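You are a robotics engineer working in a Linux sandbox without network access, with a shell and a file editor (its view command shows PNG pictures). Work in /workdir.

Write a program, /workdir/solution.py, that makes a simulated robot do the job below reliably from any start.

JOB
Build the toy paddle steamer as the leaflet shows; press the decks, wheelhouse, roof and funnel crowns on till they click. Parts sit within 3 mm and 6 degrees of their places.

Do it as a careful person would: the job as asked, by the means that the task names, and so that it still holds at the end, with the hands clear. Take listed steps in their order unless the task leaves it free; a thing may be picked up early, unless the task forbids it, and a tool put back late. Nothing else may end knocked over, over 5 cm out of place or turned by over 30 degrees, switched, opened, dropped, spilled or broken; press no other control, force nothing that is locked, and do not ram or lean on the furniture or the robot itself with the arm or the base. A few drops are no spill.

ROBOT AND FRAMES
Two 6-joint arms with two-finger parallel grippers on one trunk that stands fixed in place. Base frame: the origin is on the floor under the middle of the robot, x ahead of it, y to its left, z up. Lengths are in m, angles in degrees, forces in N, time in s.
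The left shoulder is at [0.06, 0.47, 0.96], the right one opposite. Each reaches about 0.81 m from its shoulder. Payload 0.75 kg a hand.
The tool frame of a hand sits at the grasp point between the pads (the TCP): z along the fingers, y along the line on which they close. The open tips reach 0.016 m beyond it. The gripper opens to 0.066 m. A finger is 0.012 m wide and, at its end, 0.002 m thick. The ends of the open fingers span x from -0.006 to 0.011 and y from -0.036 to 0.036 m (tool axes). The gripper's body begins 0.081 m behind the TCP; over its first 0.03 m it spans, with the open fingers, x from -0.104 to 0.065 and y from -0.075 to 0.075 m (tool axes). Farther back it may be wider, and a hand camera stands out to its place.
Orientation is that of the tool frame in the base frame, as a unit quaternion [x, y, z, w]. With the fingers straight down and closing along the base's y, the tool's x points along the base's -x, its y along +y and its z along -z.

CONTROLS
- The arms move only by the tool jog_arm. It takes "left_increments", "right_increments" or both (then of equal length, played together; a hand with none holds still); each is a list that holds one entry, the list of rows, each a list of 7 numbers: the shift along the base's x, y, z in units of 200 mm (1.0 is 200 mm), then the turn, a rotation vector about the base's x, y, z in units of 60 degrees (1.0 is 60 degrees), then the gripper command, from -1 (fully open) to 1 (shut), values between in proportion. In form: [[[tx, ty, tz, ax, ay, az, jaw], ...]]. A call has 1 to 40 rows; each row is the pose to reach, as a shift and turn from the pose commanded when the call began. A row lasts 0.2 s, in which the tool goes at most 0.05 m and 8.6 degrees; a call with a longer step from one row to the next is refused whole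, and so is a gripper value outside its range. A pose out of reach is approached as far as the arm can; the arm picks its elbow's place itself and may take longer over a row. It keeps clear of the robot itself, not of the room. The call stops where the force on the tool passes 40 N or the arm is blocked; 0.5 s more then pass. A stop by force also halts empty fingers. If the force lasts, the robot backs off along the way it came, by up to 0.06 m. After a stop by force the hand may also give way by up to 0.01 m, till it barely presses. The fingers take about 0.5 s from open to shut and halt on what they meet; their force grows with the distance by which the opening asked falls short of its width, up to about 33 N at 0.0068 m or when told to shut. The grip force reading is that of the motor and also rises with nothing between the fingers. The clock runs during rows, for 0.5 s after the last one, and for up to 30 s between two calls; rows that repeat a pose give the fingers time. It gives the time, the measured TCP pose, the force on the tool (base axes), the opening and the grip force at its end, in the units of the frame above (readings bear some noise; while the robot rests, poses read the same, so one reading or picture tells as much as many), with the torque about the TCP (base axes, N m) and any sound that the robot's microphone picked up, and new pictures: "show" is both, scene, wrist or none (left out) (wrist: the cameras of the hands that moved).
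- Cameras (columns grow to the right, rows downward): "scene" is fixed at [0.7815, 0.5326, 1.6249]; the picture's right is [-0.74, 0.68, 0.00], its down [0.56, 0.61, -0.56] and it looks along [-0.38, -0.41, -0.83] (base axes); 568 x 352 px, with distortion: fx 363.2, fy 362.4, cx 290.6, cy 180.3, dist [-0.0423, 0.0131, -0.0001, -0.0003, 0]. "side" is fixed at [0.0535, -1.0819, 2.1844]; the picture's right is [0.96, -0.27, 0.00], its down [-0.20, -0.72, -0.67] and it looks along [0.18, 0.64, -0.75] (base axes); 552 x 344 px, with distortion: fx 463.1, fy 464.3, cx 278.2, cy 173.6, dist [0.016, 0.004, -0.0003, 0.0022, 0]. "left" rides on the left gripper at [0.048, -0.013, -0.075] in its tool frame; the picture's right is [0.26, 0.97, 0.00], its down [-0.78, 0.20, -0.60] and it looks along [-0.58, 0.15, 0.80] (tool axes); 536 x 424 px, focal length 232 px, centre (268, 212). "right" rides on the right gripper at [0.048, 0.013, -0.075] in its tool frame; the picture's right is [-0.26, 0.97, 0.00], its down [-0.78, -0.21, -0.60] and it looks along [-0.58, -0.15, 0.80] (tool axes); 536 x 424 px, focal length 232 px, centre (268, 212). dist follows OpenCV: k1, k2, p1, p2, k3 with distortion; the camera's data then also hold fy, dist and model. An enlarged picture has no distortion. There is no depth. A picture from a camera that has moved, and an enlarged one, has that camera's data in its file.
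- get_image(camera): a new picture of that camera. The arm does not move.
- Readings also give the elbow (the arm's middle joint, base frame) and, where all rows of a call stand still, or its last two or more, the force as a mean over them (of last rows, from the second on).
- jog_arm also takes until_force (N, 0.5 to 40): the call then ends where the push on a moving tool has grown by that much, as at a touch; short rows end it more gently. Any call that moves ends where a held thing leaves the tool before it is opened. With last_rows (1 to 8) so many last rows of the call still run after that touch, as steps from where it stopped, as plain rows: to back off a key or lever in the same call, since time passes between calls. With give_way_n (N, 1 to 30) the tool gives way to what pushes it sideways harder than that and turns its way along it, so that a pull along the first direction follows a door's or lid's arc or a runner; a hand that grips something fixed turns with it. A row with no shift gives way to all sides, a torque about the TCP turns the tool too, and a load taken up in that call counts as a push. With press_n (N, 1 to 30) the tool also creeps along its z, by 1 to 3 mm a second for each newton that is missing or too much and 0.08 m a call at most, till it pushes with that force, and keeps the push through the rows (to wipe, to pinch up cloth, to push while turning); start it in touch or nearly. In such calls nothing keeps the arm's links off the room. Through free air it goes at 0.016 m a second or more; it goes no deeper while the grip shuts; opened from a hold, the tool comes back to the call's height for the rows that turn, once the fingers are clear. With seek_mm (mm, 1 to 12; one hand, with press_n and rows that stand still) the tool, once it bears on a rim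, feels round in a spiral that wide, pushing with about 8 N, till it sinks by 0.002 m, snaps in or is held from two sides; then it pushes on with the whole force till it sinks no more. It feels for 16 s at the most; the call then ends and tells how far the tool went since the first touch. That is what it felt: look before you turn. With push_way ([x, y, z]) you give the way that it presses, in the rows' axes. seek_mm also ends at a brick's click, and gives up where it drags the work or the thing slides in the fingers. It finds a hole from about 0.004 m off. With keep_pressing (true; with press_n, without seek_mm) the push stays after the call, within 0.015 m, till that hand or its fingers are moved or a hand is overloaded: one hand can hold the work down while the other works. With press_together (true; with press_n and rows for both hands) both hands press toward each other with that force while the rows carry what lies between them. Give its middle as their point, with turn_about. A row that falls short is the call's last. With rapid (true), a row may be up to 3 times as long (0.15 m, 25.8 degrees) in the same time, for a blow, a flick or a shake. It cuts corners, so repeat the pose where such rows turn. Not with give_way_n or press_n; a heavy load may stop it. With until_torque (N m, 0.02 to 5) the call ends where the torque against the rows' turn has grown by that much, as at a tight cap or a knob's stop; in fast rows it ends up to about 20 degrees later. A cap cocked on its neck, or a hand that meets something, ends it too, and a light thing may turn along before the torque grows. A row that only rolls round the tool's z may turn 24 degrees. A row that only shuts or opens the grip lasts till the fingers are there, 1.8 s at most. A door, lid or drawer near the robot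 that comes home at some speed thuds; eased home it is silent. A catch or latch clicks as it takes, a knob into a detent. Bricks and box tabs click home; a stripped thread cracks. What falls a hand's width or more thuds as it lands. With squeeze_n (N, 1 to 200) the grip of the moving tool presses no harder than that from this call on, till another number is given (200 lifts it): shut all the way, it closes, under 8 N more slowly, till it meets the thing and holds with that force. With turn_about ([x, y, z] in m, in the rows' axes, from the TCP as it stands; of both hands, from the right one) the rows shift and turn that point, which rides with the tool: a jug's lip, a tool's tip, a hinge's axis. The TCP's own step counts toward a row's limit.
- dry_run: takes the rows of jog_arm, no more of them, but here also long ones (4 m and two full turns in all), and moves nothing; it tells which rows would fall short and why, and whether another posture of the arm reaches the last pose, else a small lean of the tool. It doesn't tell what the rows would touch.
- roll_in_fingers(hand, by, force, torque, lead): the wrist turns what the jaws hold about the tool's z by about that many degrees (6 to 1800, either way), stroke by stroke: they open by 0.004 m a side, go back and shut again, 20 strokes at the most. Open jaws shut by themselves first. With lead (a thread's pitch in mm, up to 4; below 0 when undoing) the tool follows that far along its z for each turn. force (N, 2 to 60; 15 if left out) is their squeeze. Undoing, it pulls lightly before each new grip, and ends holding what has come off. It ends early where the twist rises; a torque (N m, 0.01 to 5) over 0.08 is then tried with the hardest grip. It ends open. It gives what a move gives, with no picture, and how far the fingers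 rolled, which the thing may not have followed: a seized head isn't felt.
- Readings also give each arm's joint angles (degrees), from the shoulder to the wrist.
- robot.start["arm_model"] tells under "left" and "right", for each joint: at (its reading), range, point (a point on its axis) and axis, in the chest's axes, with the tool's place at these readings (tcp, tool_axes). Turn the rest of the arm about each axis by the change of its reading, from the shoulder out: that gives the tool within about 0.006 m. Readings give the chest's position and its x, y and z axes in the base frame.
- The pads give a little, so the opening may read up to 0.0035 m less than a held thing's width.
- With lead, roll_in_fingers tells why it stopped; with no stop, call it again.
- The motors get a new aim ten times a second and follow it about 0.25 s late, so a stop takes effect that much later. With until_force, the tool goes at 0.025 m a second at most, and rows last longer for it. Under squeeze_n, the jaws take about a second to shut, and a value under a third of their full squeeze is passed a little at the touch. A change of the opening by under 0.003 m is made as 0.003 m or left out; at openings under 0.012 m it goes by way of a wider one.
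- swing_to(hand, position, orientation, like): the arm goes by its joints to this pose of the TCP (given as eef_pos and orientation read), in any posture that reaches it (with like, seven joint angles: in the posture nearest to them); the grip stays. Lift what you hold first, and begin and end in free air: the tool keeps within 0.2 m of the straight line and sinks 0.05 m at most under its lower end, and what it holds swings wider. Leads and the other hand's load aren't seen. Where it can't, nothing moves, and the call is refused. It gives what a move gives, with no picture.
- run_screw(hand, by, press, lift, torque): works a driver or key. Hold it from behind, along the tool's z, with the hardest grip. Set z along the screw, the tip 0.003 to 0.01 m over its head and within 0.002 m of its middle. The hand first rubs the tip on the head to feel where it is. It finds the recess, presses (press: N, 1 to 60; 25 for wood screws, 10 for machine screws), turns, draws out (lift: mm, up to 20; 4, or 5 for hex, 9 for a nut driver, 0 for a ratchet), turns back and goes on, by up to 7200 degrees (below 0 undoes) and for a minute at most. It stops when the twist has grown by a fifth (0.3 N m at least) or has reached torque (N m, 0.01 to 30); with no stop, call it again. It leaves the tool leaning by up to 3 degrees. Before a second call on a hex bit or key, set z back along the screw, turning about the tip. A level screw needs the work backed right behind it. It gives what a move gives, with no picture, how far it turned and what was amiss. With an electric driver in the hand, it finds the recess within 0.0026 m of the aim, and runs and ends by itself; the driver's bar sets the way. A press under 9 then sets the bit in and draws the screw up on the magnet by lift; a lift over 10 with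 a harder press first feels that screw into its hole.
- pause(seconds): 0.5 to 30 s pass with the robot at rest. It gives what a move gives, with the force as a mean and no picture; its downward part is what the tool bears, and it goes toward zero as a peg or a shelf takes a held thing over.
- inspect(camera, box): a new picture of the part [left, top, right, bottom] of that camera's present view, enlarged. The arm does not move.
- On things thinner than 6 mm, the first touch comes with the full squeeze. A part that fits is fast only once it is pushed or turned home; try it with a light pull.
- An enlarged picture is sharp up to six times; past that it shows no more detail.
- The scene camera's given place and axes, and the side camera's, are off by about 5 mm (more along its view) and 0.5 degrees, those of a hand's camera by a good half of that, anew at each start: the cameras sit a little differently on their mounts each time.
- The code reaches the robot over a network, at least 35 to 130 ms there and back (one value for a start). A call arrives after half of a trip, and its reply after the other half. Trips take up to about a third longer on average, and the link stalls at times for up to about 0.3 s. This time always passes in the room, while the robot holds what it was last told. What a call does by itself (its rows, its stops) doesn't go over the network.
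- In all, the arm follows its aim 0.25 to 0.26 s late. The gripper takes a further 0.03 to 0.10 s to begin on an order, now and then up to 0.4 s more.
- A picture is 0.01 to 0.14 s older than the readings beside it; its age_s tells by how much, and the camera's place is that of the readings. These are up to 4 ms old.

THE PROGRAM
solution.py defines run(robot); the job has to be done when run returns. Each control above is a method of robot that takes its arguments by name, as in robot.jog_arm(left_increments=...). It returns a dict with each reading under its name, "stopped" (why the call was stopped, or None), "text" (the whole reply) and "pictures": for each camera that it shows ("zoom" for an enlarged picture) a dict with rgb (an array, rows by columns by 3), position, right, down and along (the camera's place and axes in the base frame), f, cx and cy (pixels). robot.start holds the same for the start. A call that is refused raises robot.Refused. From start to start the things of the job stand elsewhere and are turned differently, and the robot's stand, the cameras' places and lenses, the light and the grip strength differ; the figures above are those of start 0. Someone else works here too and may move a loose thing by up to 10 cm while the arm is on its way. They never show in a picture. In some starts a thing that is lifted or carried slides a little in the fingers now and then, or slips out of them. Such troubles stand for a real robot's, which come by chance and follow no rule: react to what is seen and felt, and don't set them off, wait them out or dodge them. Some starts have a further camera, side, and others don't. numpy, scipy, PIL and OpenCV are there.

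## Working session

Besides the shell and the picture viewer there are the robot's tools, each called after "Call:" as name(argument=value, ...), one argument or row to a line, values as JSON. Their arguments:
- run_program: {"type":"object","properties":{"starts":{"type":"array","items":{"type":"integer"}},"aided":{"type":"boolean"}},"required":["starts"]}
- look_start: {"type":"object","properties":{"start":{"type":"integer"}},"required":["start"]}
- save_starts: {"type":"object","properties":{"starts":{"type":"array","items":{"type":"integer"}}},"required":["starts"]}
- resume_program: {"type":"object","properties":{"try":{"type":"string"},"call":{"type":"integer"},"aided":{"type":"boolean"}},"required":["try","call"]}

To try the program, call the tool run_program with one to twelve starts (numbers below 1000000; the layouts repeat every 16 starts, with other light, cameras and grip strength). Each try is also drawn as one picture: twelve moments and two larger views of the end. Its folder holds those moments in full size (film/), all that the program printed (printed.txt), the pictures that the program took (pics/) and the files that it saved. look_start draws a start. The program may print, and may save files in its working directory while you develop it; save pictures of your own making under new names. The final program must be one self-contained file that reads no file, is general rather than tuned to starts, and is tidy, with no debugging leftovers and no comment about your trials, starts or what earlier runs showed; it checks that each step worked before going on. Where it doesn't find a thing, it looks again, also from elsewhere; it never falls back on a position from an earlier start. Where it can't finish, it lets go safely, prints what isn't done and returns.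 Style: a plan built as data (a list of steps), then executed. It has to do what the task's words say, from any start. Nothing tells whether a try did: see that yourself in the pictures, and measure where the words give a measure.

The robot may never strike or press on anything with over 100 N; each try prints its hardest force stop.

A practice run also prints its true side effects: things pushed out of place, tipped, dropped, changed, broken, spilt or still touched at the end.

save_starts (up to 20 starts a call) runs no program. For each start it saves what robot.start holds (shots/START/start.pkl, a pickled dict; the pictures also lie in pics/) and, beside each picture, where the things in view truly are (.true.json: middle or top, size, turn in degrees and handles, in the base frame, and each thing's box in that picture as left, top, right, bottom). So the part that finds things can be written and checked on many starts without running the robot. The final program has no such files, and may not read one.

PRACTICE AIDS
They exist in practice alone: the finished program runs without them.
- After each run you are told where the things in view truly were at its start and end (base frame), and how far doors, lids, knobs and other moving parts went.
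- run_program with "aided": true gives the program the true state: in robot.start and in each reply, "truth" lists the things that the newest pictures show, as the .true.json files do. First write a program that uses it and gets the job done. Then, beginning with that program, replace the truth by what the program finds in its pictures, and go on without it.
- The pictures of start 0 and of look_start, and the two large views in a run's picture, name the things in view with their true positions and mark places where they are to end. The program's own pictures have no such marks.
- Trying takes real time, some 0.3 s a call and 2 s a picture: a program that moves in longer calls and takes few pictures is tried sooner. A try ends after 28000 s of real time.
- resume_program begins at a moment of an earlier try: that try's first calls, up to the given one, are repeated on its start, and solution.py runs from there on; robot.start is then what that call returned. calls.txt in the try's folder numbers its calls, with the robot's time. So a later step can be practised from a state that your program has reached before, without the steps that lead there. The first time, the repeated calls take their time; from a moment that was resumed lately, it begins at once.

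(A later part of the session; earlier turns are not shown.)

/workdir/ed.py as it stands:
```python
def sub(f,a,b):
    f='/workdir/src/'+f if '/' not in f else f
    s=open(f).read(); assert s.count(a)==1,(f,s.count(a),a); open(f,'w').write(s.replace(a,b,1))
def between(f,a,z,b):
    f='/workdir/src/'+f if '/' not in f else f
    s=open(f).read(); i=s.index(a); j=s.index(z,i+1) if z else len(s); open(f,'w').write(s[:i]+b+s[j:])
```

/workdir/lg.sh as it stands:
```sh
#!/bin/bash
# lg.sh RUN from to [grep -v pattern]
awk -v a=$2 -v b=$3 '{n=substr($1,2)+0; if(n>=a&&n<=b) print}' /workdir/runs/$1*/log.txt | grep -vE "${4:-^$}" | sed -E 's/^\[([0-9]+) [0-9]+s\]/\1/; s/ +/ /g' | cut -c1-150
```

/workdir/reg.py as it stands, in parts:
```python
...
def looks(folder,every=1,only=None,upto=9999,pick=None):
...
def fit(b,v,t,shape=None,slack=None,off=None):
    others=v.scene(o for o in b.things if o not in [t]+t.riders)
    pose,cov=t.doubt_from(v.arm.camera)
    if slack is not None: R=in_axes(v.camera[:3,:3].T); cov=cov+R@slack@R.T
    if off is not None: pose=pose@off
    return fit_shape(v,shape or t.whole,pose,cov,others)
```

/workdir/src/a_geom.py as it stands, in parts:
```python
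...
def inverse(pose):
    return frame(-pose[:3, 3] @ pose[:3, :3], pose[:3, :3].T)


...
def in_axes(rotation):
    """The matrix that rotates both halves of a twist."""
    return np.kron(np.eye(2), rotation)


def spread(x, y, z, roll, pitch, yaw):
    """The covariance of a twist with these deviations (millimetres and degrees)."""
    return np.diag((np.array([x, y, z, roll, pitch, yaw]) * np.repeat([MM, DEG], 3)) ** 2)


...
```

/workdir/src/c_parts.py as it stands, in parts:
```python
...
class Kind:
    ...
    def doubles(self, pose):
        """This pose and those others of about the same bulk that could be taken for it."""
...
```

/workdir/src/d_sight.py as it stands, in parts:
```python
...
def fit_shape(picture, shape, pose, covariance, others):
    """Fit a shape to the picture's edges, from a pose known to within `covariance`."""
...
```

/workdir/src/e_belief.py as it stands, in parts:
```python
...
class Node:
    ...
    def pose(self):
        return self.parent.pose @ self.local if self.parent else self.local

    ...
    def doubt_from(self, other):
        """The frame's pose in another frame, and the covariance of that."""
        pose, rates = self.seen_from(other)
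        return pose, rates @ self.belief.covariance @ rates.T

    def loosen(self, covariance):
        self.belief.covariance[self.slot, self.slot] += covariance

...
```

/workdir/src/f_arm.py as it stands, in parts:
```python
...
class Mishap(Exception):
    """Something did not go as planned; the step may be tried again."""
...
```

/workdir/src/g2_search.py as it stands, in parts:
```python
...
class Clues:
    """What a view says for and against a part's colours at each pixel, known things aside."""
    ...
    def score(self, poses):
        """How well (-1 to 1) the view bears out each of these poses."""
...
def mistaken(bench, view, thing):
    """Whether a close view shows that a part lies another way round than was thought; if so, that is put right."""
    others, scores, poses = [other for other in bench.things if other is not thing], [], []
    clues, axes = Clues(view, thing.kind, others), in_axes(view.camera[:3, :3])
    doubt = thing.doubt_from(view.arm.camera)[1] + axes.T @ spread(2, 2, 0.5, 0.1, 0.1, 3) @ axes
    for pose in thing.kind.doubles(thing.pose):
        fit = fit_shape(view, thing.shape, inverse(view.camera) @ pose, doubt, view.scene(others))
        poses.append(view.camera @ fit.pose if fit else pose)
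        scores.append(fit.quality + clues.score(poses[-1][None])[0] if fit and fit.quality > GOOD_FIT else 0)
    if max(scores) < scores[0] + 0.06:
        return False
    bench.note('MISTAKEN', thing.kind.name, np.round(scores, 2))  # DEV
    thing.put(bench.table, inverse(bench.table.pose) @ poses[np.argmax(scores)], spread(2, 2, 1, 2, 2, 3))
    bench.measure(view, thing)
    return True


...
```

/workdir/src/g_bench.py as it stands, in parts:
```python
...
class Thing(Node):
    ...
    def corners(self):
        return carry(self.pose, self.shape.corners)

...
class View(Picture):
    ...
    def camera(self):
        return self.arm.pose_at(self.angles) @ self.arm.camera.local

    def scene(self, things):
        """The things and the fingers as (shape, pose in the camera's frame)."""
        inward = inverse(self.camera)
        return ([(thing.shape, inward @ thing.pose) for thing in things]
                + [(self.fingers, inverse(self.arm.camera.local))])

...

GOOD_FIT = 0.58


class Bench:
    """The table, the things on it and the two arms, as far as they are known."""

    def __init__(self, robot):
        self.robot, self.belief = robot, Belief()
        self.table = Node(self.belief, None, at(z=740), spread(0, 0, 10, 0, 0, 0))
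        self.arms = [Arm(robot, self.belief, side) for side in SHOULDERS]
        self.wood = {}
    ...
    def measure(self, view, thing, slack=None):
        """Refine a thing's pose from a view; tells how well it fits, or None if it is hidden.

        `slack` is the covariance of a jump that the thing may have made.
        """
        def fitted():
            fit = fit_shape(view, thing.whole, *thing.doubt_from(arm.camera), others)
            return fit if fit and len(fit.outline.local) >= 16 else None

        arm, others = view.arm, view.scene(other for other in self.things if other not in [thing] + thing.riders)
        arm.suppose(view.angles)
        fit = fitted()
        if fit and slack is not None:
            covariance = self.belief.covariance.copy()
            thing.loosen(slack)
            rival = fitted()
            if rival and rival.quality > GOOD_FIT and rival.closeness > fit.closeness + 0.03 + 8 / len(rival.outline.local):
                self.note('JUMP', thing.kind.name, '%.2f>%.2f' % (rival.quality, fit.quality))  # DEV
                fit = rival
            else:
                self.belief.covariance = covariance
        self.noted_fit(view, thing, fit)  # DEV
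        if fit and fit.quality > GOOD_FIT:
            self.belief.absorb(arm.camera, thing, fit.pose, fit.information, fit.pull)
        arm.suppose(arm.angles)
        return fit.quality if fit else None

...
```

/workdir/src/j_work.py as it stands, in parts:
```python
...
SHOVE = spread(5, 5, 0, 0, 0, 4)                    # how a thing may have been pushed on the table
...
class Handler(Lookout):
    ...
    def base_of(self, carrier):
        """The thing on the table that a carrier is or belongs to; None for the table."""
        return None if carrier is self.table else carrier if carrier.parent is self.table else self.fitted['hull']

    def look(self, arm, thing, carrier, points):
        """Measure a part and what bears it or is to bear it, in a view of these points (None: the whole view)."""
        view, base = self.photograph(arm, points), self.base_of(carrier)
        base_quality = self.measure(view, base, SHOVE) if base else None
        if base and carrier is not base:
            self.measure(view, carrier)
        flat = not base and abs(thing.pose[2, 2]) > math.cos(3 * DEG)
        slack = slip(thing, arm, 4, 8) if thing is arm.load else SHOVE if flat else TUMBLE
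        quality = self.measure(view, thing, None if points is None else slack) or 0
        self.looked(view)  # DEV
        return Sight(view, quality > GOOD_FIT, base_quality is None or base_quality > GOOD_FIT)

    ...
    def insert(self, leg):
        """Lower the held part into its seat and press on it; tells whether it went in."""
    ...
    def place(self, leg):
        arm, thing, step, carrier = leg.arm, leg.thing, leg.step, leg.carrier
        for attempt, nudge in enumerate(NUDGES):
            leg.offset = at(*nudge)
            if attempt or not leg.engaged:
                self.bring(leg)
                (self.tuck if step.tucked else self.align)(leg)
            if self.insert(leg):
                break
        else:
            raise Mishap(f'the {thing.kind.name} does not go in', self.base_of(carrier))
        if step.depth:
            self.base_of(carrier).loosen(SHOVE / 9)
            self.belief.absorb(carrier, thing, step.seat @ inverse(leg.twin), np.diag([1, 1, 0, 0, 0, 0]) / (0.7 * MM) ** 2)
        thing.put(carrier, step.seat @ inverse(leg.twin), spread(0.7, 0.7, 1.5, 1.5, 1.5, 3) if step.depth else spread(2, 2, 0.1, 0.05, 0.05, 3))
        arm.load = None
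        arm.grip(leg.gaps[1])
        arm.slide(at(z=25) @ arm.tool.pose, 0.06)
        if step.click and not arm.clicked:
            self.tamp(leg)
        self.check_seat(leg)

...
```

```bash
cd /workdir && cat src/f_arm.py src/e_belief.py; cat t65.py t66.py; cat sol.sh sm.sh
```

```text
from e_belief import *


# ---------------------------------------------------------------- driving an arm

STIFFNESS = np.array([43, 265, 227, 78, 37, 10.4])              # of the joints, N m per radian
PLAY = np.array([0.27, 0.74, 0.39, 0.05, 0.08, 0.26]) * DEG     # how far a joint trails its command
JITTER = np.array([0.06, 0.14, 0.18, 0.13, 0.2, 0.3]) * DEG     # and how much that scatters
PINCH = np.array([3.1, 0, 15.5]) * MM                           # where the fingertips hold, in the tool
WIDEST = 66 * MM
STEADY = dict(give_way_n=30)                                    # the arm tracks small steps best this way


@functools.cache
def finger_pair(gap):
    """The fingers in the tool's frame, this many millimetres apart."""
    tip = (17.2, -1.9, 8.2, 0.06, 1.66), (-40, -21.9, 19.3, 5.5, 27.2)
    root = (-39.9, -22, 23, 5.5, 27), (-48, -26, 28, 6.3, 28), (-57, -27, 29, 7, 28), (-82, -21, 22, 7.5, 28)
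    return Shape(*[
        Solid('black', Loft([[(x, sign * (y + gap / 2), z) for x, y in ((x0, y0), (x1, y0), (x1, y1), (x0, y1))]
                             for z, x0, x1, y0, y1 in levels]), exact=levels is tip)
        for levels in (tip, root) for sign in (1, -1)])


def sag(angles):
    """How far its own weight turns each joint from its command."""
    upper = LINKS[1, 0] * math.cos(angles[1]) + LINKS[1, 2] * math.sin(angles[1])
    fore = LINKS[2, 0] * math.cos(angles[1] + angles[2])
    torque = -2.5 * forward(angles)[1][2] + (0, 15 * upper + 4.5 * fore, 4.5 * fore, 0, 0, 0)
    return torque / STIFFNESS


def stride(twists):
    """How long a move counts as: by its shift or, if that tells more, by its turn."""
    return np.maximum(length(twists[..., :3]), 0.3 * length(twists[..., 3:]))


class Mishap(Exception):
    """Something did not go as planned; the step may be tried again."""


class Arm:
    def __init__(self, robot, belief, side):
        self.robot, self.side = robot, side
        self.shoulder = Node(belief, None, frame(SHOULDERS[side]), spread(7, 4, 4, 0.4, 0.4, 0))
        self.linkage = Linkage(belief, self.shoulder)
        self.tool = Node(belief, self.linkage, at(), spread(0, 0, 0, 0, 0, 0))
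        self.read(robot.start)
        mount = inverse(self.reading) @ camera_pose(robot.start['pictures'][side])
        self.camera = Node(belief, self.tool, mount, spread(2.5, 2.5, 3, 0.2, 0.2, 0.2))
        self.mountings = []
        self.command = self.angles - sag(self.angles)
        self.gap = WIDEST
        self.load = None
        self.sounds = []

    def read(self, reply):
        self.reply, self.opening = reply, reply[f'{self.side}_opening']
        self.touching = reply[f'{self.side}_contact_force'][2] > 6.5
        self.locate(frame(reply[f'{self.side}_eef_pos'], Rotation.from_quat(reply[f'{self.side}_orientation']).as_matrix()))

    def read_picture(self, picture):
        """The arm may have settled since its last reading; a picture's camera pose tells where."""
        self.mountings.append(twist_between(self.camera.base, inverse(self.reading) @ camera_pose(picture)))
        self.locate(camera_pose(picture) @ inverse(nudged(self.camera.base, np.median(self.mountings, 0))))

    def locate(self, reading):
        self.reading, self.angles = reading, joints_for(shifted(reading, -SHOULDERS[self.side]))
        self.suppose(self.angles)

    def suppose(self, angles):
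        """Set the arm's model to these joint readings."""
        travel = length(angles - self.linkage.angles)
        if travel:
            self.tool.fade(min(travel / (20 * DEG), 1), spread(0.3, 0.3, 0.3, 0.1, 0.1, 0.1))
            self.tool.loosen(spread(0.1, 0.1, 0.1, 0.04, 0.04, 0.04))
            self.linkage.angles = angles

    def angles_for(self, poses):
        """The joint readings at which the tool truly has these poses."""
        return joints_for(inverse(self.shoulder.pose) @ poses) - self.linkage.offsets

    def pose_at(self, angles):
        return self.shoulder.pose @ forward(angles + self.linkage.offsets)[0]

    @property
    def fingers(self):
        return finger_pair(round(self.opening / MM * 2) / 2)

    @property
    def clicked(self):
        """Whether more joints were heard to snap home than to pop open."""
        return len(self.sounds) > 2 * self.sounds.count('pop')

    def send(self, commands, **options):
        """Command the joints through these angles, one row each."""
        steps = []
        for before, after in zip([self.command] + commands, commands):
            count = 1 + int(stride(twist_between(forward(before)[0], forward(after)[0])) / (43 * MM))
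            steps += list(np.linspace(before, after, count + 1)[1:])
        for first in range(0, len(steps), 40):
            origin, rows = forward(self.command)[0], []
            for command in steps[first:first + 40]:
                twist = twist_between(origin, forward(command)[0])
                rows.append([*twist[:3] / 0.2, *twist[3:] / (60 * DEG), 1 - 2 * self.gap / WIDEST])
            try:
                self.read(self.robot.jog_arm(**{f'{self.side}_increments': [np.array(rows).tolist()]}, **options))
            except self.robot.Refused as refusal:
                raise Mishap(str(refusal)) from refusal
            self.command = steps[first:first + 40][-1]
            self.sounds += re.findall('snap|click|pop', str(self.reply.get('heard')))
            if self.reply['stopped']:
                self.command = self.angles - sag(self.angles) / 2
                raise Mishap(self.reply['stopped'])

    def follow(self, path, speed=0.16, free=True, **options):
        """Take the joints along a path of angles, allowing for their sag and play.

        Where a move through free air ends tells how far the supposed command has drifted.
        """
        path = np.array([self.angles, *path])
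        if np.isnan(path).any():
            raise Mishap('a place is out of reach')
        poses = [forward(angles)[0] for angles in path]
        twists = np.array([twist_between(*pair) for pair in zip(poses, poses[1:])])
        rows = np.r_[0, np.cumsum(stride(twists)) / (0.2 * speed)]
        count = math.ceil(rows[-1] + 0.5)
        times = np.minimum(np.arange(1, count + 1) / (count - 0.5), 1) * rows[-1]
        commands, before = [], self.angles
        lean = np.clip((self.command - self.angles + sag(self.angles)) / PLAY, -0.99, 0.99)
        for angles in np.stack([np.interp(times, rows, column) for column in path.T], 1):
            moving = abs(angles - before) > JITTER / 2
            lean, before = np.where(moving, np.sign(angles - before), lean), np.where(moving, angles, before)
            commands.append(angles - sag(angles) + lean * PLAY)
        self.send(commands + commands[-1:], **options)
        if free:
            lead = self.command - self.angles + sag(self.angles)
            expected = np.where(abs(lean) == 1, lean * PLAY, lead.clip(-PLAY, PLAY))
            self.command = self.command - (lead - expected) * (0.8 if count > 4 else 0.5)

    def slide(self, pose, speed=0.1, free=True):
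        """Take the tool straight to a pose."""
        start = self.pose_at(self.angles)
        twist = twist_between(start, pose @ inverse(self.tool.local))
        count = 1 + int(stride(twist) / (8 * MM))
        self.follow([self.angles_for(nudged(start, twist * (k + 1) / count)) for k in range(count)],
                    speed, free, **STEADY)

    def grip(self, gap, **options):
        self.gap = gap
        self.send([self.command], **STEADY, **options)

    def press(self, force):
        """Bear down at the fingertips with this force; the robot may cut it short."""
        rates = in_axes(self.shoulder.pose[:3, :3]) @ self.linkage.solved()[1]
        torque = -force * (lever(self.tool.pose[:3, :3] @ PINCH) @ rates)[2]
        goal = self.angles - sag(self.angles) + torque / STIFFNESS
        with contextlib.suppress(Mishap):
            self.send(list(np.linspace(self.command, goal, 4)[1:]))
from d_sight import *


# ---------------------------------------------------------------- arm kinematics

SHOULDERS = {'left': np.array([0.06, 0.47, 0.96]), 'right': np.array([0.06, -0.47, 0.96])}
AXES = (Z, Y, Y, X, Y, X)
LINKS = np.array([(0, 0, 0), (0.05955, 0, 0.3), (0.3, 0, 0), (0, 0, 0), (0, 0, 0), (0.1998, 0, 0)])
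TOOL_AXES = np.array([[0, 0, 1.0], [0, 1, 0], [-1, 0, 0]])


def forward(angles):
    """The tool's pose from the shoulder at these joint angles, and its twist for each joint's turn."""
    point, rotation, axes, points = np.zeros(3), np.eye(3), [], []
    for axis, angle, link in zip(AXES, angles, LINKS):
        axes.append(rotation @ axis)
        points.append(point)
        rotation = rotation @ turn(axis * angle)
        point = point + rotation @ link
    return frame(point, rotation @ TOOL_AXES), np.c_[np.cross(axes, point - points), axes].T


def joints_for(poses):
    """The joint angles for one tool pose or a stack of them; NaN where out of reach."""
    wrist = poses[..., :3, 3] - LINKS[5, 0] * poses[..., :3, 2]
    span, upper, fore = length(wrist), length(LINKS[1]), LINKS[2, 0]
    crook = math.atan2(LINKS[1, 0], LINKS[1, 2])
    with np.errstate(invalid='ignore'):
        bend = np.arccos((span ** 2 - upper ** 2 - fore ** 2) / (2 * upper * fore))
        rise = np.arccos((span ** 2 + upper ** 2 - fore ** 2) / (2 * span * upper))
    waist = np.arctan2(wrist[..., 1], wrist[..., 0])
    shoulder = math.pi / 2 - crook - rise - np.arcsin(wrist[..., 2] / span)
    elbow = bend + crook - math.pi / 2
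    dip = shoulder + elbow
    ahead = np.stack([np.cos(waist) * np.cos(dip), np.sin(waist) * np.cos(dip), -np.sin(dip)], -1)
    beside = np.stack([-np.sin(waist), np.cos(waist), 0 * waist], -1)
    rest = np.stack([ahead, beside, np.cross(ahead, beside)], -2) @ poses[..., :3, :3] @ TOOL_AXES.T
    return np.stack([waist, shoulder, elbow,
                     np.arctan2(rest[..., 1, 0], -rest[..., 2, 0]),
                     np.arccos(np.clip(rest[..., 0, 0], -1, 1)),
                     np.arctan2(rest[..., 0, 1], rest[..., 0, 2])], -1)


# ---------------------------------------------------------------- what is believed

class Belief:
    """One Kalman filter over the arms' errors, the table's height and all things' poses."""

    def __init__(self):
        self.mean, self.covariance = np.zeros(0), np.zeros((0, 0))

    def new_slot(self):
        self.mean, self.covariance = np.pad(self.mean, (0, 6)), np.pad(self.covariance, (0, 6))
        return slice(len(self.mean) - 6, len(self.mean))

    def reset(self, slot, covariance):
        self.mean[slot] = self.covariance[slot] = self.covariance[:, slot] = 0
        self.covariance[slot, slot] = covariance

    def absorb(self, observer, node, pose, information, pull=np.zeros(6)):
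        """Take in a measurement of the node's pose in the observer's frame."""
        prior = self.mean
        for _ in range(2):
            expected, rates = node.seen_from(observer)
            shared = self.covariance @ rates.T
            gain = shared @ np.linalg.inv(np.eye(6) + information @ rates @ shared)
            miss = twist_between(pose, expected) + rates @ (prior - self.mean)
            self.mean = prior + gain @ (pull - information @ miss)
        reduced = self.covariance - gain @ information @ shared.T
        self.covariance = (reduced + reduced.T) / 2


class Node:
    """A frame whose pose in its parent's frame is a base pose and an uncertain twist."""

    def __init__(self, belief, parent, base, covariance):
        self.belief, self.slot = belief, belief.new_slot()
        self.put(parent, base, covariance)

    def put(self, parent, base, covariance):
        self.parent, self.base = parent, base
        self.belief.reset(self.slot, covariance)

    @property
    def local(self):
        return nudged(self.base, self.belief.mean[self.slot])

    @property
    def pose(self):
        return self.parent.pose @ self.local if self.parent else self.local

    def rates(self):
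        """The frame's twist for a change of each entry of the belief."""
        rates = np.zeros((6, len(self.belief.mean)))
        if not self.parent:
            rates[:, self.slot] = np.eye(6)
            return rates
        rotation = self.parent.pose[:3, :3]
        rates[:, self.slot] = in_axes(rotation)
        return rates + lever(rotation @ self.local[:3, 3]) @ self.parent.rates()

    def seen_from(self, other):
        """The frame's pose in another frame, and the rates of that."""
        own, theirs = self.pose, other.pose
        rates = self.rates() - lever(own[:3, 3] - theirs[:3, 3]) @ other.rates()
        return inverse(theirs) @ own, in_axes(theirs[:3, :3].T) @ rates

    def doubt_from(self, other):
        """The frame's pose in another frame, and the covariance of that."""
        pose, rates = self.seen_from(other)
        return pose, rates @ self.belief.covariance @ rates.T

    def loosen(self, covariance):
        self.belief.covariance[self.slot, self.slot] += covariance

    def fade(self, share, covariance):
        """Forget this share of what is known about the twist, which then has `covariance`."""
        belief, keep = self.belief, math.sqrt(1 - share)
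        belief.mean[self.slot] *= keep
        belief.covariance[self.slot] *= keep
        belief.covariance[:, self.slot] *= keep
        self.loosen(covariance * share)

    def attach(self, parent):
        """From now on ride with another frame, from the present pose."""
        pose, rates = self.seen_from(parent)
        shared = rates @ self.belief.covariance
        self.parent, self.base = parent, pose
        self.belief.mean[self.slot] = 0
        self.belief.covariance[self.slot], self.belief.covariance[:, self.slot] = shared, shared.T
        self.belief.covariance[self.slot, self.slot] = shared @ rates.T


class Linkage(Node):
    """An arm's tool frame: its joints stand at their readings plus uncertain offsets."""

    def __init__(self, belief, shoulder):
        super().__init__(belief, shoulder, None, np.diag((np.array([0.7, 0.5, 0.6, 2, 1.7, 2.5]) * DEG) ** 2))
        self.angles, self.cache = np.zeros(6), (None, None)

    @property
    def offsets(self):
        return self.belief.mean[self.slot]

    def solved(self):
        angles = self.angles + self.offsets
        if not np.array_equal(angles, self.cache[0]):
            self.cache = angles, forward(angles)
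        return self.cache[1]

    @property
    def local(self):
        return self.solved()[0]

    def rates(self):
        rates = super().rates()
        rates[:, self.slot] = rates[:, self.slot] @ self.solved()[1]
        return rates
from reg import *
import multiprocessing as mp
def one(f):
    J={}
    for m in re.finditer(r'\[(\d+) \d+s\] JUMP (.*) \d',open(f'runs/{f}/log.txt').read()): J.setdefault(int(m[1]),[]).append(m[2])
    out=[]
    for n,b,v,T in looks(f,pick=J):
        for t in T:
            if t.kind.name in J[n]:
                arm=v.arm; base=b.base_of(t.parent) if t is not arm.load else None
                sl=slip(t,arm,4,8) if t is arm.load else SHOVE if not base and abs(t.pose[2,2])>math.cos(3*DEG) else TUMBLE
                a=fit(b,v,t); c=b.belief.covariance.copy(); t.loosen(sl); r=fit(b,v,t); b.belief.covariance=c
                if a and r:
                    na,nr=len(a.outline.local),len(r.outline.local); d=twist_between(a.pose,r.pose)/U
                    out.append((f[9:],n,t.kind.name+'*'*(t is arm.load),a.quality,r.quality,r.closeness-a.closeness,r.closeness*min(nr/na,1)-a.closeness-8/nr,length(d[:3]),length(d[3:])))
            else: b.measure(v,t)
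    return out
if __name__=='__main__':
    R=sum(mp.Pool(2).map(one,[os.path.basename(p) for a in sys.argv[1:] for p in glob.glob(f'runs/{a}*')],1),[]); print(len(R))
    for r in sorted(R,key=lambda r:r[6]):
        if r[7]>2 and r[6]<.25: print('%s %d %s q%.2f>%.2f gain %.2f/%.2f d%.1f/%.1f'%r)
from reg import *
import multiprocessing as mp
from mont import mont
def one(f):
    log=open(f'runs/{f}/log.txt').read(); a=int(re.search(r'\[(\d+) \d+s\] LEG ballast -> ballast',log)[1]); N=[int(m[1]) for m in re.finditer(r'\[(\d+) \d+s\]   look hull.*ballast',log) if int(m[1])>a][1:2]
    for n,b,v,T in looks(f,pick=N):
        t=T[0]; p=t.seen_from(v.arm.camera)[0]; a=fit(b,v,t); t.loosen(SHOVE); r=fit(b,v,t)
        print(f[9:],n,'cam x %.0f'%(inverse(p)[0,3]/MM),'tight %.1f loose %.1f'%tuple((inverse(p)@x.pose)[0,3]/MM for x in (a,r)),'gain %.2f'%(r.closeness-a.closeness),end='; ',flush=True)
        return [cv2.resize(pshapes.draw(v,[(x.outline,x.pose)]),(670,530)) for x in (a,r)]
if __name__=='__main__':
    F=[os.path.basename(p) for a in sys.argv[1:] for p in sorted(glob.glob(f'runs/{a}*'))]
    R=mp.Pool(2).map(one,F,1); mont(R[F.index('052_start40')],2,'v/a.png')
#!/bin/bash
# [M=mishaps] [U=step] sol.sh -> whole run ; sol.sh FOLDER N -> resume from snapshot
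printf "import sys; sys.path.insert(0,'/workdir')\nimport x2\nx2.OPT.update(mishaps=${M:-5},until='$U')\n" > /workdir/solution.py
if [ -z "$1" ]; then echo "run=x2.run" >> /workdir/solution.py
else echo "def run(robot): x2.resume(robot,'$1',$2)" >> /workdir/solution.py; fi
#!/bin/bash
# sm.sh RUN : summary of a run's logs
for d in /workdir/runs/$1*; do echo "== $(basename $d) legs $(grep -c LEG $d/log.txt) mouths $(grep -c mouth $d/log.txt) net $(( $(grep -o snap $d/log.txt | wc -l) - $(grep -o pop $d/log.txt | wc -l) )) $(tail -1 $d/log.txt | cut -c1-90)"; grep -E "MISHAP|stock \['|hunt|GONE|CHECK" $d/log.txt | cut -c1-130 | head -${2:-12}; done
```

```bash
cd /workdir && cat > e1.py <<'EOF'
from ed import *
sub('g_bench.py','''GOOD_FIT = 0.58

''','''GOOD_FIT = 0.58


def outweighs(rival, fit, steady):
    """Whether a fit that takes a jump matches clearly more than one that doesn't; a `steady` thing seldom jumps."""
    count, rival_count = len(fit.outline.local), len(rival.outline.local)
    gain = rival.closeness * min(rival_count / count, 1) - fit.closeness - 8 / rival_count
    return rival.quality > GOOD_FIT and gain > (0.16 if steady and fit.quality > 0.68 else 0.03)

''')
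sub('g_bench.py','''            if rival and rival.quality > GOOD_FIT and rival.closeness > fit.closeness + 0.03 + 8 / len(rival.outline.local):''','''            if rival and outweighs(rival, fit, thing.kind is HULL):''')
sub('j_work.py','''        flat = not base and abs(thing.pose[2, 2]) > math.cos(3 * DEG)
''','''        flat = not base and abs(thing.pose[2, 2]) > math.cos(3 * DEG) and thing.corners[:, 2].min() < self.floor + 2 * MM
''')
sub('j_work.py','''            if self.insert(leg):
                break
        else:
            raise Mishap(f'the {thing.kind.name} does not go in', self.base_of(carrier))
        if step.depth:
            self.base_of(carrier).loosen(SHOVE / 9)
''','''            went_in = self.insert(leg)
            if step.depth:
                self.base_of(carrier).loosen(SHOVE / 9)
            if went_in:
                break
        else:
            raise Mishap(f'the {thing.kind.name} does not go in', self.base_of(carrier))
        if step.depth:
''')
EOF
python e1.py; grep -h MISTAKEN runs/04[4-9]*/log.txt runs/05*/log.txt | cut -c1-150; grep -l MISTAKEN runs/04[4-9]*/log.txt runs/05*/log.txt; cat reg.py
```

```text
[758 840s] MISTAKEN crown [1.49 1.56]
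[766 864s] MISTAKEN mast [1.35 1.45]
[790 891s] MISTAKEN mast [1.48 1.61]
runs/045_start19/log.txt
runs/054_start108/log.txt
"""Iterate over logged looks: (folder, n, builder, view, [things])."""
from x2 import *
import re,glob,x2
_g={}
def undump2(path):
    d=os.path.dirname(path)
    if d not in _g: _g[d]=pickle.load(open(d+'/ground.pkl','rb'))
    class Q(pickle.Unpickler):
        def persistent_load(s,i): return None if i=='robot' else [] if i=='list' else _g[d] if i=='ground' else CONST[i]
    b=Q(open(path,'rb')).load(); b.note=lambda *a:None; b.ground.__dict__.setdefault('beyond',(-b.ground.depth).clip(0)); return b
def looks(folder,every=1,only=None,upto=9999,pick=None):
    L={int(m[1]):[re.match(r'(.*?) (\d\.\d\d)',w.strip()).groups() for w in m[2].split(';')] for m in re.finditer(r'\[(\d+) \d+s\]   look (.+)',open(f'runs/{folder}/log.txt').read())}
    L={n:w for n,w in L.items() if not only or any(k in only for k,_ in w)}; L={n:L[n] for n in list(L)[::every]}
    for n,(name,kw,out) in enumerate(records(f'runs/{folder}/rec.pkl')):
        if n>upto: return
        if n in L and (pick is None or n in pick):
            b=undump2(f'runs/{folder}/s/{n}.pkl'); arm=[a for a in b.arms if a.side==kw['camera']][0]
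            v=View(out['pictures'].get('zoom') or out['pictures'][arm.side],b.wood[arm],arm)
            T=[min(b.of_kind(KIND[k]),key=lambda t:length(t.middle-carry(arm.tool.pose,PINCH))) for k,_ in L[n] if not only or k in only]
            yield n,b,v,T
KIND={k.name:k for k in CONST if isinstance(k,Kind)}
def fit(b,v,t,shape=None,slack=None,off=None):
    others=v.scene(o for o in b.things if o not in [t]+t.riders)
    pose,cov=t.doubt_from(v.arm.camera)
    if slack is not None: R=in_axes(v.camera[:3,:3].T); cov=cov+R@slack@R.T
    if off is not None: pose=pose@off
    return fit_shape(v,shape or t.whole,pose,cov,others)
```

```bash
cd /workdir && grep MISTAKEN runs/*/log.txt | cut -c1-150; ./lg.sh 054_start108 755 830 approach | cut -c1-170; ./lg.sh 045_start19 750 790 approach | cut -c1-170
```

```text
runs/045_start19/log.txt:[758 840s] MISTAKEN crown [1.49 1.56]
runs/054_start108/log.txt:[766 864s] MISTAKEN mast [1.35 1.45]
runs/054_start108/log.txt:[790 891s] MISTAKEN mast [1.48 1.61]
755 down 4.0 [ 0.3 -0.2 3.2] F [-1.1, -1.1, 0.5] 
756 down 0.0 [ 0.3 -0.5 0.2] F [0.6, 0.4, 2.8] 
757 push 8 [ 0.4 -0.3 0. ] F [2.4, 3.5, 8.0] 
758 push 15 [ 0.3 -0.1 -0.1] F [-0.5, 0.7, 13.6] 
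759 push 22 [ 0.7 -0. -0.8] F [0.7, 0.5, 17.9] {'heard': 'snap'}
760 push 3 [ 0.4 0.8 -1. ] F [-0.8, -0.1, -0.5] 
763 look hull 0.93 d0.9/0.1; wheelhouse 0.94 d0.2/0.1; roof 0.91 d1.0/0.2
763 PLACED roof roof [ 0.4 -0.4 -0.8] [ 0. 0.2 -0.1]
763 LEG mast -> mast left cost 5.3 tilt 4/5 skew 0 pinch [-0. 0. 58.] spare [16. 16.] [0.42 0.36] [0.34 0.06] real 1241 cpu 113 rss 734
766 look mast 0.72 d2.9/1.3
766 MISTAKEN mast [1.35 1.45]
766 MISHAP the mast lies another way round
787 hunt []
787 LEG mast -> table left cost 55.1 tilt 60/31 skew 0 pinch [ 0. 0. 45.] spare [16. 6.] [0.41 0.35] [0.53 0.34] real 1269 cpu 118 rss 734
790 look mast 0.84 d2.1/4.3
790 MISTAKEN mast [1.48 1.61]
790 MISHAP the mast lies another way round
811 hunt []
811 LEG mast -> mast left cost 18.3 tilt 5/5 skew 0 pinch [-0. 0. 58.] spare [16. 16.] [0.42 0.36] [0.34 0.06] real 1299 cpu 119 rss 734
814 look mast 0.96 d3.1/1.0
817 look mast 0.97 d0.3/0.2
821 look mast 0.94 d0.8/0.0
822 grip 10.6 11.6
824 look mast 0.88 d0.7/0.5
824 inhand [ 0.4 -1. 0.7 0.1 -0.4 -0.2]
826 look hull 0.81 d0.5/0.2; mast 0.83 d0.4/0.4
828 look hull 0.92 d0.6/0.0; mast 0.87 d0.5/0.8
830 look hull 0.91 d0.2/0.0; mast 0.90 d0.1/0.2
751 tamp 8 [ 0.1 -0.3 0.8] F [0.7, 0.5, 5.6] 
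752 tamp 15 [-0.5 -0.8 0.1] F [2.6, 1.5, 13.6] 
753 tamp 22 [-0.8 -3.2 -0.7] F [1.7, 0.2, 18.9] {'heard': 'snap'}
754 tamp 3 [-0.2 -2.8 -0.5] F [1.7, 0.5, 6.2] 
756 JUMP crown 0.94>0.93
756 look hull 0.89 d0.8/0.1; funnel 1.00 d0.2/0.1; crown 0.94 d1.1/0.1
756 PLACED aft crown crown [ 0.3 -0.5 -0.5] [ 1.3 0.6 -0. ]
756 LEG crown -> forward crown right cost 5.7 tilt 5/5 skew 0 pinch [0. 0. 5.] spare [16. 16.] [ 0.43 -0.31] [ 0.44 -0.1 ] real 1028 cpu 103 rss 731
758 look crown 0.85 d0.6/0.1
758 MISTAKEN crown [1.49 1.56]
758 MISHAP the crown lies another way round
778 hunt []
778 LEG crown -> table right cost 35.5 tilt 40/50 skew 0 pinch [-0. -0. 6.] spare [16. 16.] [ 0.43 -0.32] [ 0.42 -0.37] real 1046 cpu 106 rss 731
780 look crown 0.93 d0.9/0.1
783 look crown 0.94 d0.3/0.2
787 look crown 0.95 d0.1/0.1
788 grip 24.299999999999997 26.0
790 look crown 0.87 d0.3/1.0
790 inhand [-0.1 -0.8 -0.5 -0.9 0.3 -0.1]
```

```bash
cd /workdir && grep -E "LEG|MISHAP|PLACED|snap|pop|hunt" runs/045_start19/log.txt | awk -F'[][ ]' '$2>700' | cut -c1-170; tail -3 runs/045_start19/log.txt | cut -c1-200; ls runs/045_start19; grep "adopt crown" runs/045_start19/log.txt | cut -c1-150
```

```text
[713 782s] hunt []
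[713 782s] LEG crown -> aft crown right cost 6.9 tilt 10/10 skew 0 pinch [ 0. -0.  5.] spare [16. 16.] [ 0.34 -0.58] [ 0.46 -0.13] real 952 cpu 101 rss 731
[753 831s]   tamp 22 [-0.8 -3.2 -0.7] F [1.7, 0.2, 18.9] {'heard': 'snap'}
[756 833s] PLACED aft crown crown [ 0.3 -0.5 -0.5] [ 1.3  0.6 -0. ]
[756 833s] LEG crown -> forward crown right cost 5.7 tilt 5/5 skew 0 pinch [0. 0. 5.] spare [16. 16.] [ 0.43 -0.31] [ 0.44 -0.1 ] real 1028 cpu 103 rss 731
[758 840s] MISHAP the crown lies another way round
[778 853s] hunt []
[778 853s] LEG crown -> table right cost 35.5 tilt 40/50 skew 0 pinch [-0. -0.  6.] spare [16. 16.] [ 0.43 -0.32] [ 0.42 -0.37] real 1046 cpu 106 rss 731
[801 882s] PLACED table crown [ 3.   0.3 -0. ] [0. 0. 0.]
[801 882s] LEG crown -> forward crown right cost 22.4 tilt 45/45 skew 0 pinch [0. 0. 6.] spare [16. 16.] [ 0.42 -0.35] [ 0.43 -0.1 ] real 1075 cpu 107 rss 731
[829 921s]   push 22 [-0.2 -1.6 -0. ] F [-1.8, -2.2, 20.9] {'heard': 'snap'}
[833 925s] PLACED forward crown crown [-0.  -0.2  0.5] [ 0.6 -0.3  0.2]
[833 925s] LEG roof -> roof right cost 5.5 tilt 5/5 skew 0 pinch [-0. -0. 13.] spare [16. 16.] [ 0.28 -0.33] [ 0.42 -0.07] real 1131 cpu 109 rss 731
[863 965s]   push 28 [ 0.3  0.6 -0.9] F [4.1, 4.7, 21.7] {'heard': 'snap'}
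[867 968s] PLACED roof roof [ 0.4 -0.5 -1.2] [-0.  -0.2 -0.1]
[867 968s] LEG mast -> mast left cost 6.0 tilt 9/10 skew 0 pinch [ 0.  0. 58.] spare [16. 16.] [0.48 0.26] [ 0.39 -0.01] real 1186 cpu 110 rss 731
[902 1008s] PLACED mast mast [ 0.   0.2 -0. ] [-0.1  0.1 -0. ]
[902 1008s] LEG life ring -> life ring left cost 6.4 tilt 5/5 skew 0 pinch [ 0. -0.  5.] spare [16. 16.] [0.44 0.13] [0.37 0.01] real 1235 cpu 112 rss 731
[932 1034s] PLACED life ring life ring [-0.2  0.  -0.5] [-0.3  0.2 -0.2]
[932 1034s] LEG flag -> flag left cost 28.6 tilt 40/40 skew 0 pinch [ 0. -0. 10.] spare [16. 16.] [0.58 0.03] [ 0.39 -0.  ] real 1271 cpu 116 rss 731
[965 1067s] PLACED flag flag [0.3 0.5 0.1] [-0.5  0.  -1.7]
[962 1064s]   down 0.5 [0.  0.3 0.2] F [-0.2, -0.5, 2.0] 
[965 1067s]   look hull 0.74 d0.7/0.5; mast 0.72 d0.2/0.1; flag 0.86 d0.4/1.8
[965 1067s] PLACED flag flag [0.3 0.5 0.1] [-0.5  0.  -1.7]
calls.txt
film
film.png
log.txt
o
pics
printed.txt
rec.pkl
s
solution.py
[67 46s] adopt crown 0 least 0.58 [0.89 0.81 0.71 0.82] [ 0.567 -0.244  0.744] [-0.  0.  1.]
[67 46s] adopt crown 1 least 0.80 [0.86 0.81 0.89 0.75] [ 0.567 -0.245  0.744] [-0.  0.  1.]
[67 46s] adopt crown 0 least 0.58 [0.9  0.9  0.85 0.79] [ 0.444 -0.385  0.744] [-0.  0.  1.]
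[713 782s] adopt crown 0 least 0.70 [0.78 0.82 0.78 0.78] [ 0.431 -0.305  0.745] [0. 0. 1.]
```

```bash
cd /workdir && cat > t67.py <<'EOF'
from reg import *
for f,N in (('045_start19',[758]),('054_start108',[766,790])):
    for n,b,v,T in looks(f,pick=N):
        t=T[-1]; flat=abs(t.pose[2,2])>math.cos(3*DEG) and t.corners[:,2].min()<b.floor+2*MM
        q=b.measure(v,t,SHOVE if flat else TUMBLE)
        others=[o for o in b.things if o is not t]; clues,axes=Clues(v,t.kind,others),in_axes(v.camera[:3,:3])
        doubt=t.doubt_from(v.arm.camera)[1]+axes.T@spread(2,2,.5,.1,.1,3)@axes
        out=[]
        for pose in t.kind.doubles(t.pose):
            ft=fit_shape(v,t.shape,inverse(v.camera)@pose,doubt,v.scene(others)); out.append((round(ft.quality,2),round(clues.score((v.camera@ft.pose)[None])[0],2)))
        print(f,n,flat,q,out,t.pose[2,:3].round(3),(t.corners[:,2].min()-b.floor)/MM)
EOF
python t67.py
```

```text
045_start19 758 True 0.8461253241052732 [(np.float64(0.85), np.float64(0.64)), (np.float64(0.96), np.float64(0.6))] [ 0. -0.  1.] -0.055479833738325546
054_start108 766 False 0.9674669867505393 [(np.float64(0.97), np.float64(0.79)), (np.float64(0.85), np.float64(0.78))] [-0.002  0.003  1.   ] 3.7274576275908577
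054_start108 790 True 0.8383412392496538 [(np.float64(0.85), np.float64(0.63)), (np.float64(0.95), np.float64(0.66))] [ 0.01   0.004 -1.   ] -0.2749540872815093
```

```bash
cd /workdir && cat > e1.py <<'EOF'
from ed import *
sub('g2_search.py','''        scores.append(fit.quality + clues.score(poses[-1][None])[0] if fit and fit.quality > GOOD_FIT else 0)''','''        credible = fit and fit.quality > (0.8 if scores else GOOD_FIT)
        scores.append(fit.quality + clues.score(poses[-1][None])[0] if credible else 0)''')
EOF
python e1.py
M=8 ./sol.sh; python -c "import sys; sys.path.insert(0,'src'); import j_work"; df -h /workdir | tail -1; du -sh runs
```

```text
/dev/vda        252G   26G   56G  32% /
24G	runs
```

Call:
run_program(
  starts=[112,114,118,109,110],
)

```text
start 112: the program ran to its end; ended at 943 s after 827 calls; force stops 0; side effects: none; picture: runs/055_start112/film.png
truly, at the start (base frame, m): boat hull middle [0.538, 0.08, 0.763], turned -77.0 degrees; ballast bar middle [0.361, 0.073, 0.746], turned -16.0 degrees; clockwork motor middle [0.51, -0.158, 0.749], turned -48.0 degrees; paddle wheel middle [0.44, -0.033, 0.762], turned -90.0 degrees; deck pillar middle [0.345, 0.429, 0.759], turned 120.0 degrees; deck pillar middle [0.462, 0.254, 0.759], turned 57.0 degrees; deck pillar middle [0.443, 0.111, 0.759], turned -154.0 degrees; deck pillar middle [0.598, 0.236, 0.759], turned 9.0 degrees; boat funnel middle [0.627, -0.248, 0.761], turned 98.0 degrees; boat funnel middle [0.681, -0.279, 0.761], turned 62.0 degrees; boat saloon middle [0.414, 0.438, 0.752], turned 103.0 degrees; boat mast middle [0.362, 0.385, 0.79], turned -76.0 degrees; boat flag middle [0.265, 0.329, 0.748], turned 170.0 degrees; life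 ring middle [0.393, 0.259, 0.768], turned -76.0 degrees; main deck middle [0.498, 0.397, 0.747], turned -77.0 degrees; funnel crown middle [0.574, -0.352, 0.745], turned -2.0 degrees
truly, at the end (base frame, m): boat hull middle [0.436, 0.032, 0.763], turned 90.0 degrees; ballast bar middle [0.436, 0.065, 0.75], turned -90.0 degrees; clockwork motor middle [0.436, -0.024, 0.753], turned 91.0 degrees; paddle wheel middle [0.438, -0.091, 0.766], turned -90.0 degrees; deck pillar middle [0.417, 0.081, 0.788], turned 145.0 degrees; deck pillar middle [0.455, -0.037, 0.788], turned 89.0 degrees; deck pillar middle [0.417, -0.037, 0.788], turned 142.0 degrees; deck pillar middle [0.455, 0.081, 0.788], turned -35.0 degrees; boat funnel middle [0.435, -0.015, 0.83], turned 140.0 degrees; boat funnel middle [0.435, 0.018, 0.83], turned 125.0 degrees; boat saloon middle [0.436, 0.022, 0.788], turned 90.0 degrees; boat mast middle [0.436, 0.124, 0.808], turned 127.0 degrees; boat flag middle [0.436, 0.112, 0.846], turned 90.0 degrees; life ring middle [0.436, 0.15, 0.779], turned 142.0 degrees; main deck middle [0.436, 0.027, 0.775], turned 90.0 degrees; funnel crown middle [0.435, -0.015, 0.852], turned 11.0 degrees

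start 114: the program ran to its end; ended at 964 s after 863 calls; force stops 0; side effects: none; picture: runs/055_start114/film.png
truly, at the start (base frame, m): boat hull middle [0.544, -0.131, 0.756], turned -96.0 degrees; ballast bar middle [0.389, -0.08, 0.739], turned -12.0 degrees; clockwork motor middle [0.385, 0.031, 0.742], turned -159.0 degrees; paddle wheel middle [0.421, -0.192, 0.755], turned -95.0 degrees; deck pillar middle [0.298, -0.045, 0.752], turned 145.0 degrees; deck pillar middle [0.522, 0.037, 0.752], turned 114.0 degrees; deck pillar middle [0.26, 0.226, 0.752], turned -16.0 degrees; deck pillar middle [0.401, -0.057, 0.752], turned -80.0 degrees; boat funnel middle [0.386, -0.367, 0.754], turned 180.0 degrees; boat funnel middle [0.412, -0.255, 0.754], turned -133.0 degrees; boat saloon middle [0.45, 0.103, 0.744], turned -88.0 degrees; boat mast middle [0.358, 0.227, 0.783], turned -83.0 degrees; boat flag middle [0.525, 0.197, 0.752], turned 91.0 degrees; life ring middle [0.373, 0.098, 0.761], turned -83.0 degrees; main deck middle [0.536, 0.154, 0.74], turned -78.0 degrees; funnel crown middle [0.609, -0.544, 0.738], turned 138.0 degrees
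truly, at the end (base frame, m): boat hull middle [0.396, -0.019, 0.756], turned 148.0 degrees; ballast bar middle [0.369, -0.002, 0.743], turned 148.0 degrees; clockwork motor middle [0.444, -0.048, 0.746], turned 148.0 degrees; paddle wheel middle [0.502, -0.084, 0.759], turned 148.0 degrees; deck pillar middle [0.445, -0.071, 0.781], turned 60.0 degrees; deck pillar middle [0.365, 0.023, 0.781], turned 116.0 degrees; deck pillar middle [0.345, -0.009, 0.781], turned 116.0 degrees; deck pillar middle [0.465, -0.039, 0.781], turned 145.0 degrees; boat funnel middle [0.408, -0.026, 0.823], turned -78.0 degrees; boat funnel middle [0.436, -0.044, 0.823], turned 114.0 degrees; boat saloon middle [0.405, -0.024, 0.78], turned -32.0 degrees; boat mast middle [0.318, 0.03, 0.801], turned 10.0 degrees; boat flag middle [0.33, 0.023, 0.839], turned 148.0 degrees; life ring middle [0.296, 0.044, 0.772], turned -52.0 degrees; main deck middle [0.401, -0.021, 0.768], turned 148.0 degrees; funnel crown middle [0.408, -0.026, 0.845], turned -170.0 degrees

start 118: the program ran to its end; ended at 906 s after 815 calls; force stops 0; side effects: none; picture: runs/055_start118/film.png
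truly, at the start (base frame, m): boat hull middle [0.505, -0.033, 0.769], turned -93.0 degrees; ballast bar middle [0.343, 0.03, 0.752], turned -1.0 degrees; clockwork motor middle [0.411, 0.085, 0.755], turned 177.0 degrees; paddle wheel middle [0.371, -0.048, 0.769], turned -93.0 degrees; deck pillar middle [0.309, 0.094, 0.765], turned -60.0 degrees; deck pillar middle [0.586, 0.125, 0.765], turned 124.0 degrees; deck pillar middle [0.442, 0.121, 0.765], turned -71.0 degrees; deck pillar middle [0.349, 0.008, 0.765], turned 13.0 degrees; boat funnel middle [0.337, -0.351, 0.767], turned -38.0 degrees; boat funnel middle [0.281, -0.218, 0.767], turned -68.0 degrees; boat saloon middle [0.48, 0.217, 0.758], turned -84.0 degrees; boat mast middle [0.395, 0.282, 0.796], turned -103.0 degrees; boat flag middle [0.553, 0.276, 0.771], turned -7.0 degrees; life ring middle [0.366, 0.155, 0.774], turned -103.0 degrees; main deck middle [0.573, 0.289, 0.754], turned -97.0 degrees; funnel crown middle [0.432, 0.027, 0.752], turned -63.0 degrees
truly, at the end (base frame, m): boat hull middle [0.397, -0.083, 0.769], turned 161.0 degrees; ballast bar middle [0.367, -0.072, 0.756], turned -19.0 degrees; clockwork motor middle [0.45, -0.101, 0.76], turned -19.0 degrees; paddle wheel middle [0.515, -0.123, 0.773], turned 161.0 degrees; deck pillar middle [0.468, -0.087, 0.795], turned -148.0 degrees; deck pillar middle [0.357, -0.049, 0.795], turned 98.0 degrees; deck pillar middle [0.345, -0.085, 0.795], turned -15.0 degrees; boat funnel middle [0.409, -0.087, 0.837], turned 176.0 degrees; boat funnel middle [0.441, -0.098, 0.837], turned 161.0 degrees; boat saloon middle [0.406, -0.086, 0.794], turned 161.0 degrees; boat mast middle [0.31, -0.053, 0.814], turned -22.0 degrees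; boat flag middle [0.322, -0.057, 0.852], turned 161.0 degrees; life ring middle [0.285, -0.044, 0.785], turned -29.0 degrees; main deck middle [0.402, -0.084, 0.782], turned 161.0 degrees; funnel crown middle [0.409, -0.087, 0.858], turned -114.0 degrees; funnel crown middle [0.441, -0.098, 0.858], turned 63.0 degrees

start 109: the program ran to its end; ended at 930 s after 835 calls; force stops 0; side effects: none; picture: runs/055_start109/film.png
truly, at the start (base frame, m): boat hull middle [0.501, -0.041, 0.757], turned -95.0 degrees; ballast bar middle [0.349, 0.065, 0.74], turned 177.0 degrees; clockwork motor middle [0.38, -0.008, 0.743], turned -86.0 degrees; paddle wheel middle [0.321, -0.075, 0.757], turned -96.0 degrees; deck pillar middle [0.326, 0.33, 0.753], turned 174.0 degrees; deck pillar middle [0.335, 0.255, 0.753], turned -107.0 degrees; deck pillar middle [0.459, 0.17, 0.753], turned 22.0 degrees; deck pillar middle [0.396, 0.385, 0.753], turned 109.0 degrees; boat funnel middle [0.324, -0.246, 0.755], turned 170.0 degrees; boat funnel middle [0.326, -0.021, 0.755], turned 121.0 degrees; boat saloon middle [0.488, 0.255, 0.746], turned -90.0 degrees; boat mast middle [0.421, 0.298, 0.784], turned -96.0 degrees; boat flag middle [0.3, 0.199, 0.742], turned -106.0 degrees; life ring middle [0.408, 0.168, 0.762], turned -96.0 degrees; main deck middle [0.56, 0.244, 0.742], turned -93.0 degrees; funnel crown middle [0.3, -0.34, 0.74], turned -56.0 degrees
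truly, at the end (base frame, m): boat hull middle [0.38, 0.013, 0.757], turned 129.0 degrees; ballast bar middle [0.36, 0.038, 0.744], turned 129.0 degrees; clockwork motor middle [0.415, -0.031, 0.747], turned -51.0 degrees; paddle wheel middle [0.459, -0.083, 0.761], turned -51.0 degrees; deck pillar middle [0.334, 0.039, 0.782], turned 21.0 degrees; deck pillar middle [0.364, 0.063, 0.782], turned -156.0 degrees; deck pillar middle [0.438, -0.029, 0.782], turned -51.0 degrees; deck pillar middle [0.409, -0.053, 0.782], turned 165.0 degrees; boat funnel middle [0.388, 0.002, 0.824], turned 109.0 degrees; boat funnel middle [0.409, -0.024, 0.824], turned 122.0 degrees; boat saloon middle [0.386, 0.005, 0.782], turned 129.0 degrees; boat mast middle [0.322, 0.084, 0.802], turned 144.0 degrees; boat flag middle [0.33, 0.074, 0.84], turned 129.0 degrees; life ring middle [0.305, 0.105, 0.773], turned 45.0 degrees; main deck middle [0.383, 0.009, 0.77], turned 129.0 degrees; funnel crown middle [0.388, 0.002, 0.846], turned -110.0 degrees

start 110: the program ran to its end; ended at 906 s after 820 calls; force stops 0; side effects: none; picture: runs/055_start110/film.png
truly, at the start (base frame, m): boat hull middle [0.557, -0.167, 0.766], turned 76.0 degrees; ballast bar middle [0.431, -0.21, 0.749], turned 13.0 degrees; clockwork motor middle [0.52, 0.051, 0.752], turned -132.0 degrees; paddle wheel middle [0.392, -0.06, 0.766], turned -99.0 degrees; deck pillar middle [0.354, 0.348, 0.762], turned -90.0 degrees; deck pillar middle [0.435, 0.325, 0.762], turned -137.0 degrees; deck pillar middle [0.474, 0.35, 0.762], turned 89.0 degrees; deck pillar middle [0.376, 0.115, 0.762], turned 4.0 degrees; boat funnel middle [0.491, -0.393, 0.764], turned 72.0 degrees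; boat funnel middle [0.338, -0.248, 0.764], turned -46.0 degrees; boat saloon middle [0.379, 0.045, 0.755], turned -146.0 degrees; boat mast middle [0.427, 0.296, 0.793], turned -95.0 degrees; boat flag middle [0.581, 0.286, 0.768], turned -36.0 degrees; life ring middle [0.415, 0.166, 0.771], turned -95.0 degrees; main deck middle [0.583, 0.259, 0.751], turned -94.0 degrees; funnel crown middle [0.353, -0.129, 0.749], turned 123.0 degrees
truly, at the end (base frame, m): boat hull middle [0.402, -0.022, 0.766], turned 140.0 degrees; ballast bar middle [0.378, -0.002, 0.753], turned -40.0 degrees; paddle wheel middle [0.497, -0.101, 0.77], turned 140.0 degrees; deck pillar middle [0.352, -0.005, 0.791], turned 6.0 degrees; deck pillar middle [0.377, 0.024, 0.791], turned -70.0 degrees; deck pillar middle [0.467, -0.052, 0.791], turned 158.0 degrees; boat funnel middle [0.438, -0.052, 0.834], turned 21.0 degrees; boat funnel middle [0.412, -0.031, 0.834], turned 146.0 degrees; boat saloon middle [0.41, -0.029, 0.791], turned 140.0 degrees; boat mast middle [0.332, 0.037, 0.811], turned 120.0 degrees; boat flag middle [0.342, 0.029, 0.849], turned 141.0 degrees; life ring middle [0.312, 0.054, 0.782], turned 63.0 degrees; main deck middle [0.406, -0.025, 0.779], turned 140.0 degrees; funnel crown middle [0.412, -0.031, 0.855], turned -97.0 degrees; funnel crown middle [0.438, -0.052, 0.855], turned 44.0 degrees; upper deck middle [0.41, -0.029, 0.815], turned 140.0 degrees
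```

```bash
cd /workdir && ./sm.sh 055
```

```text
== 055_start109 legs 24 mouths 25 net 6 [834 926s] PLACED flag flag [0.4 0.1 0.8] [-0.2  0.  -0.1]
== 055_start110 legs 25 mouths 25 net 6 [819 902s] PLACED flag flag [0.3 0.2 1.5] [-0.2  0.4  0.2]
== 055_start112 legs 24 mouths 24 net 6 [826 938s] PLACED flag flag [-0.6 -0.4  1. ] [-0.  -0.3  0.3]
== 055_start114 legs 25 mouths 25 net 6 [862 960s] PLACED flag flag [0.2 0.1 1.3] [-0.2 -0.   0.2]
== 055_start118 legs 24 mouths 24 net 6 [814 901s] PLACED flag flag [ 0.  -0.2  0.4] [ 0.   0.2 -0.1]
```

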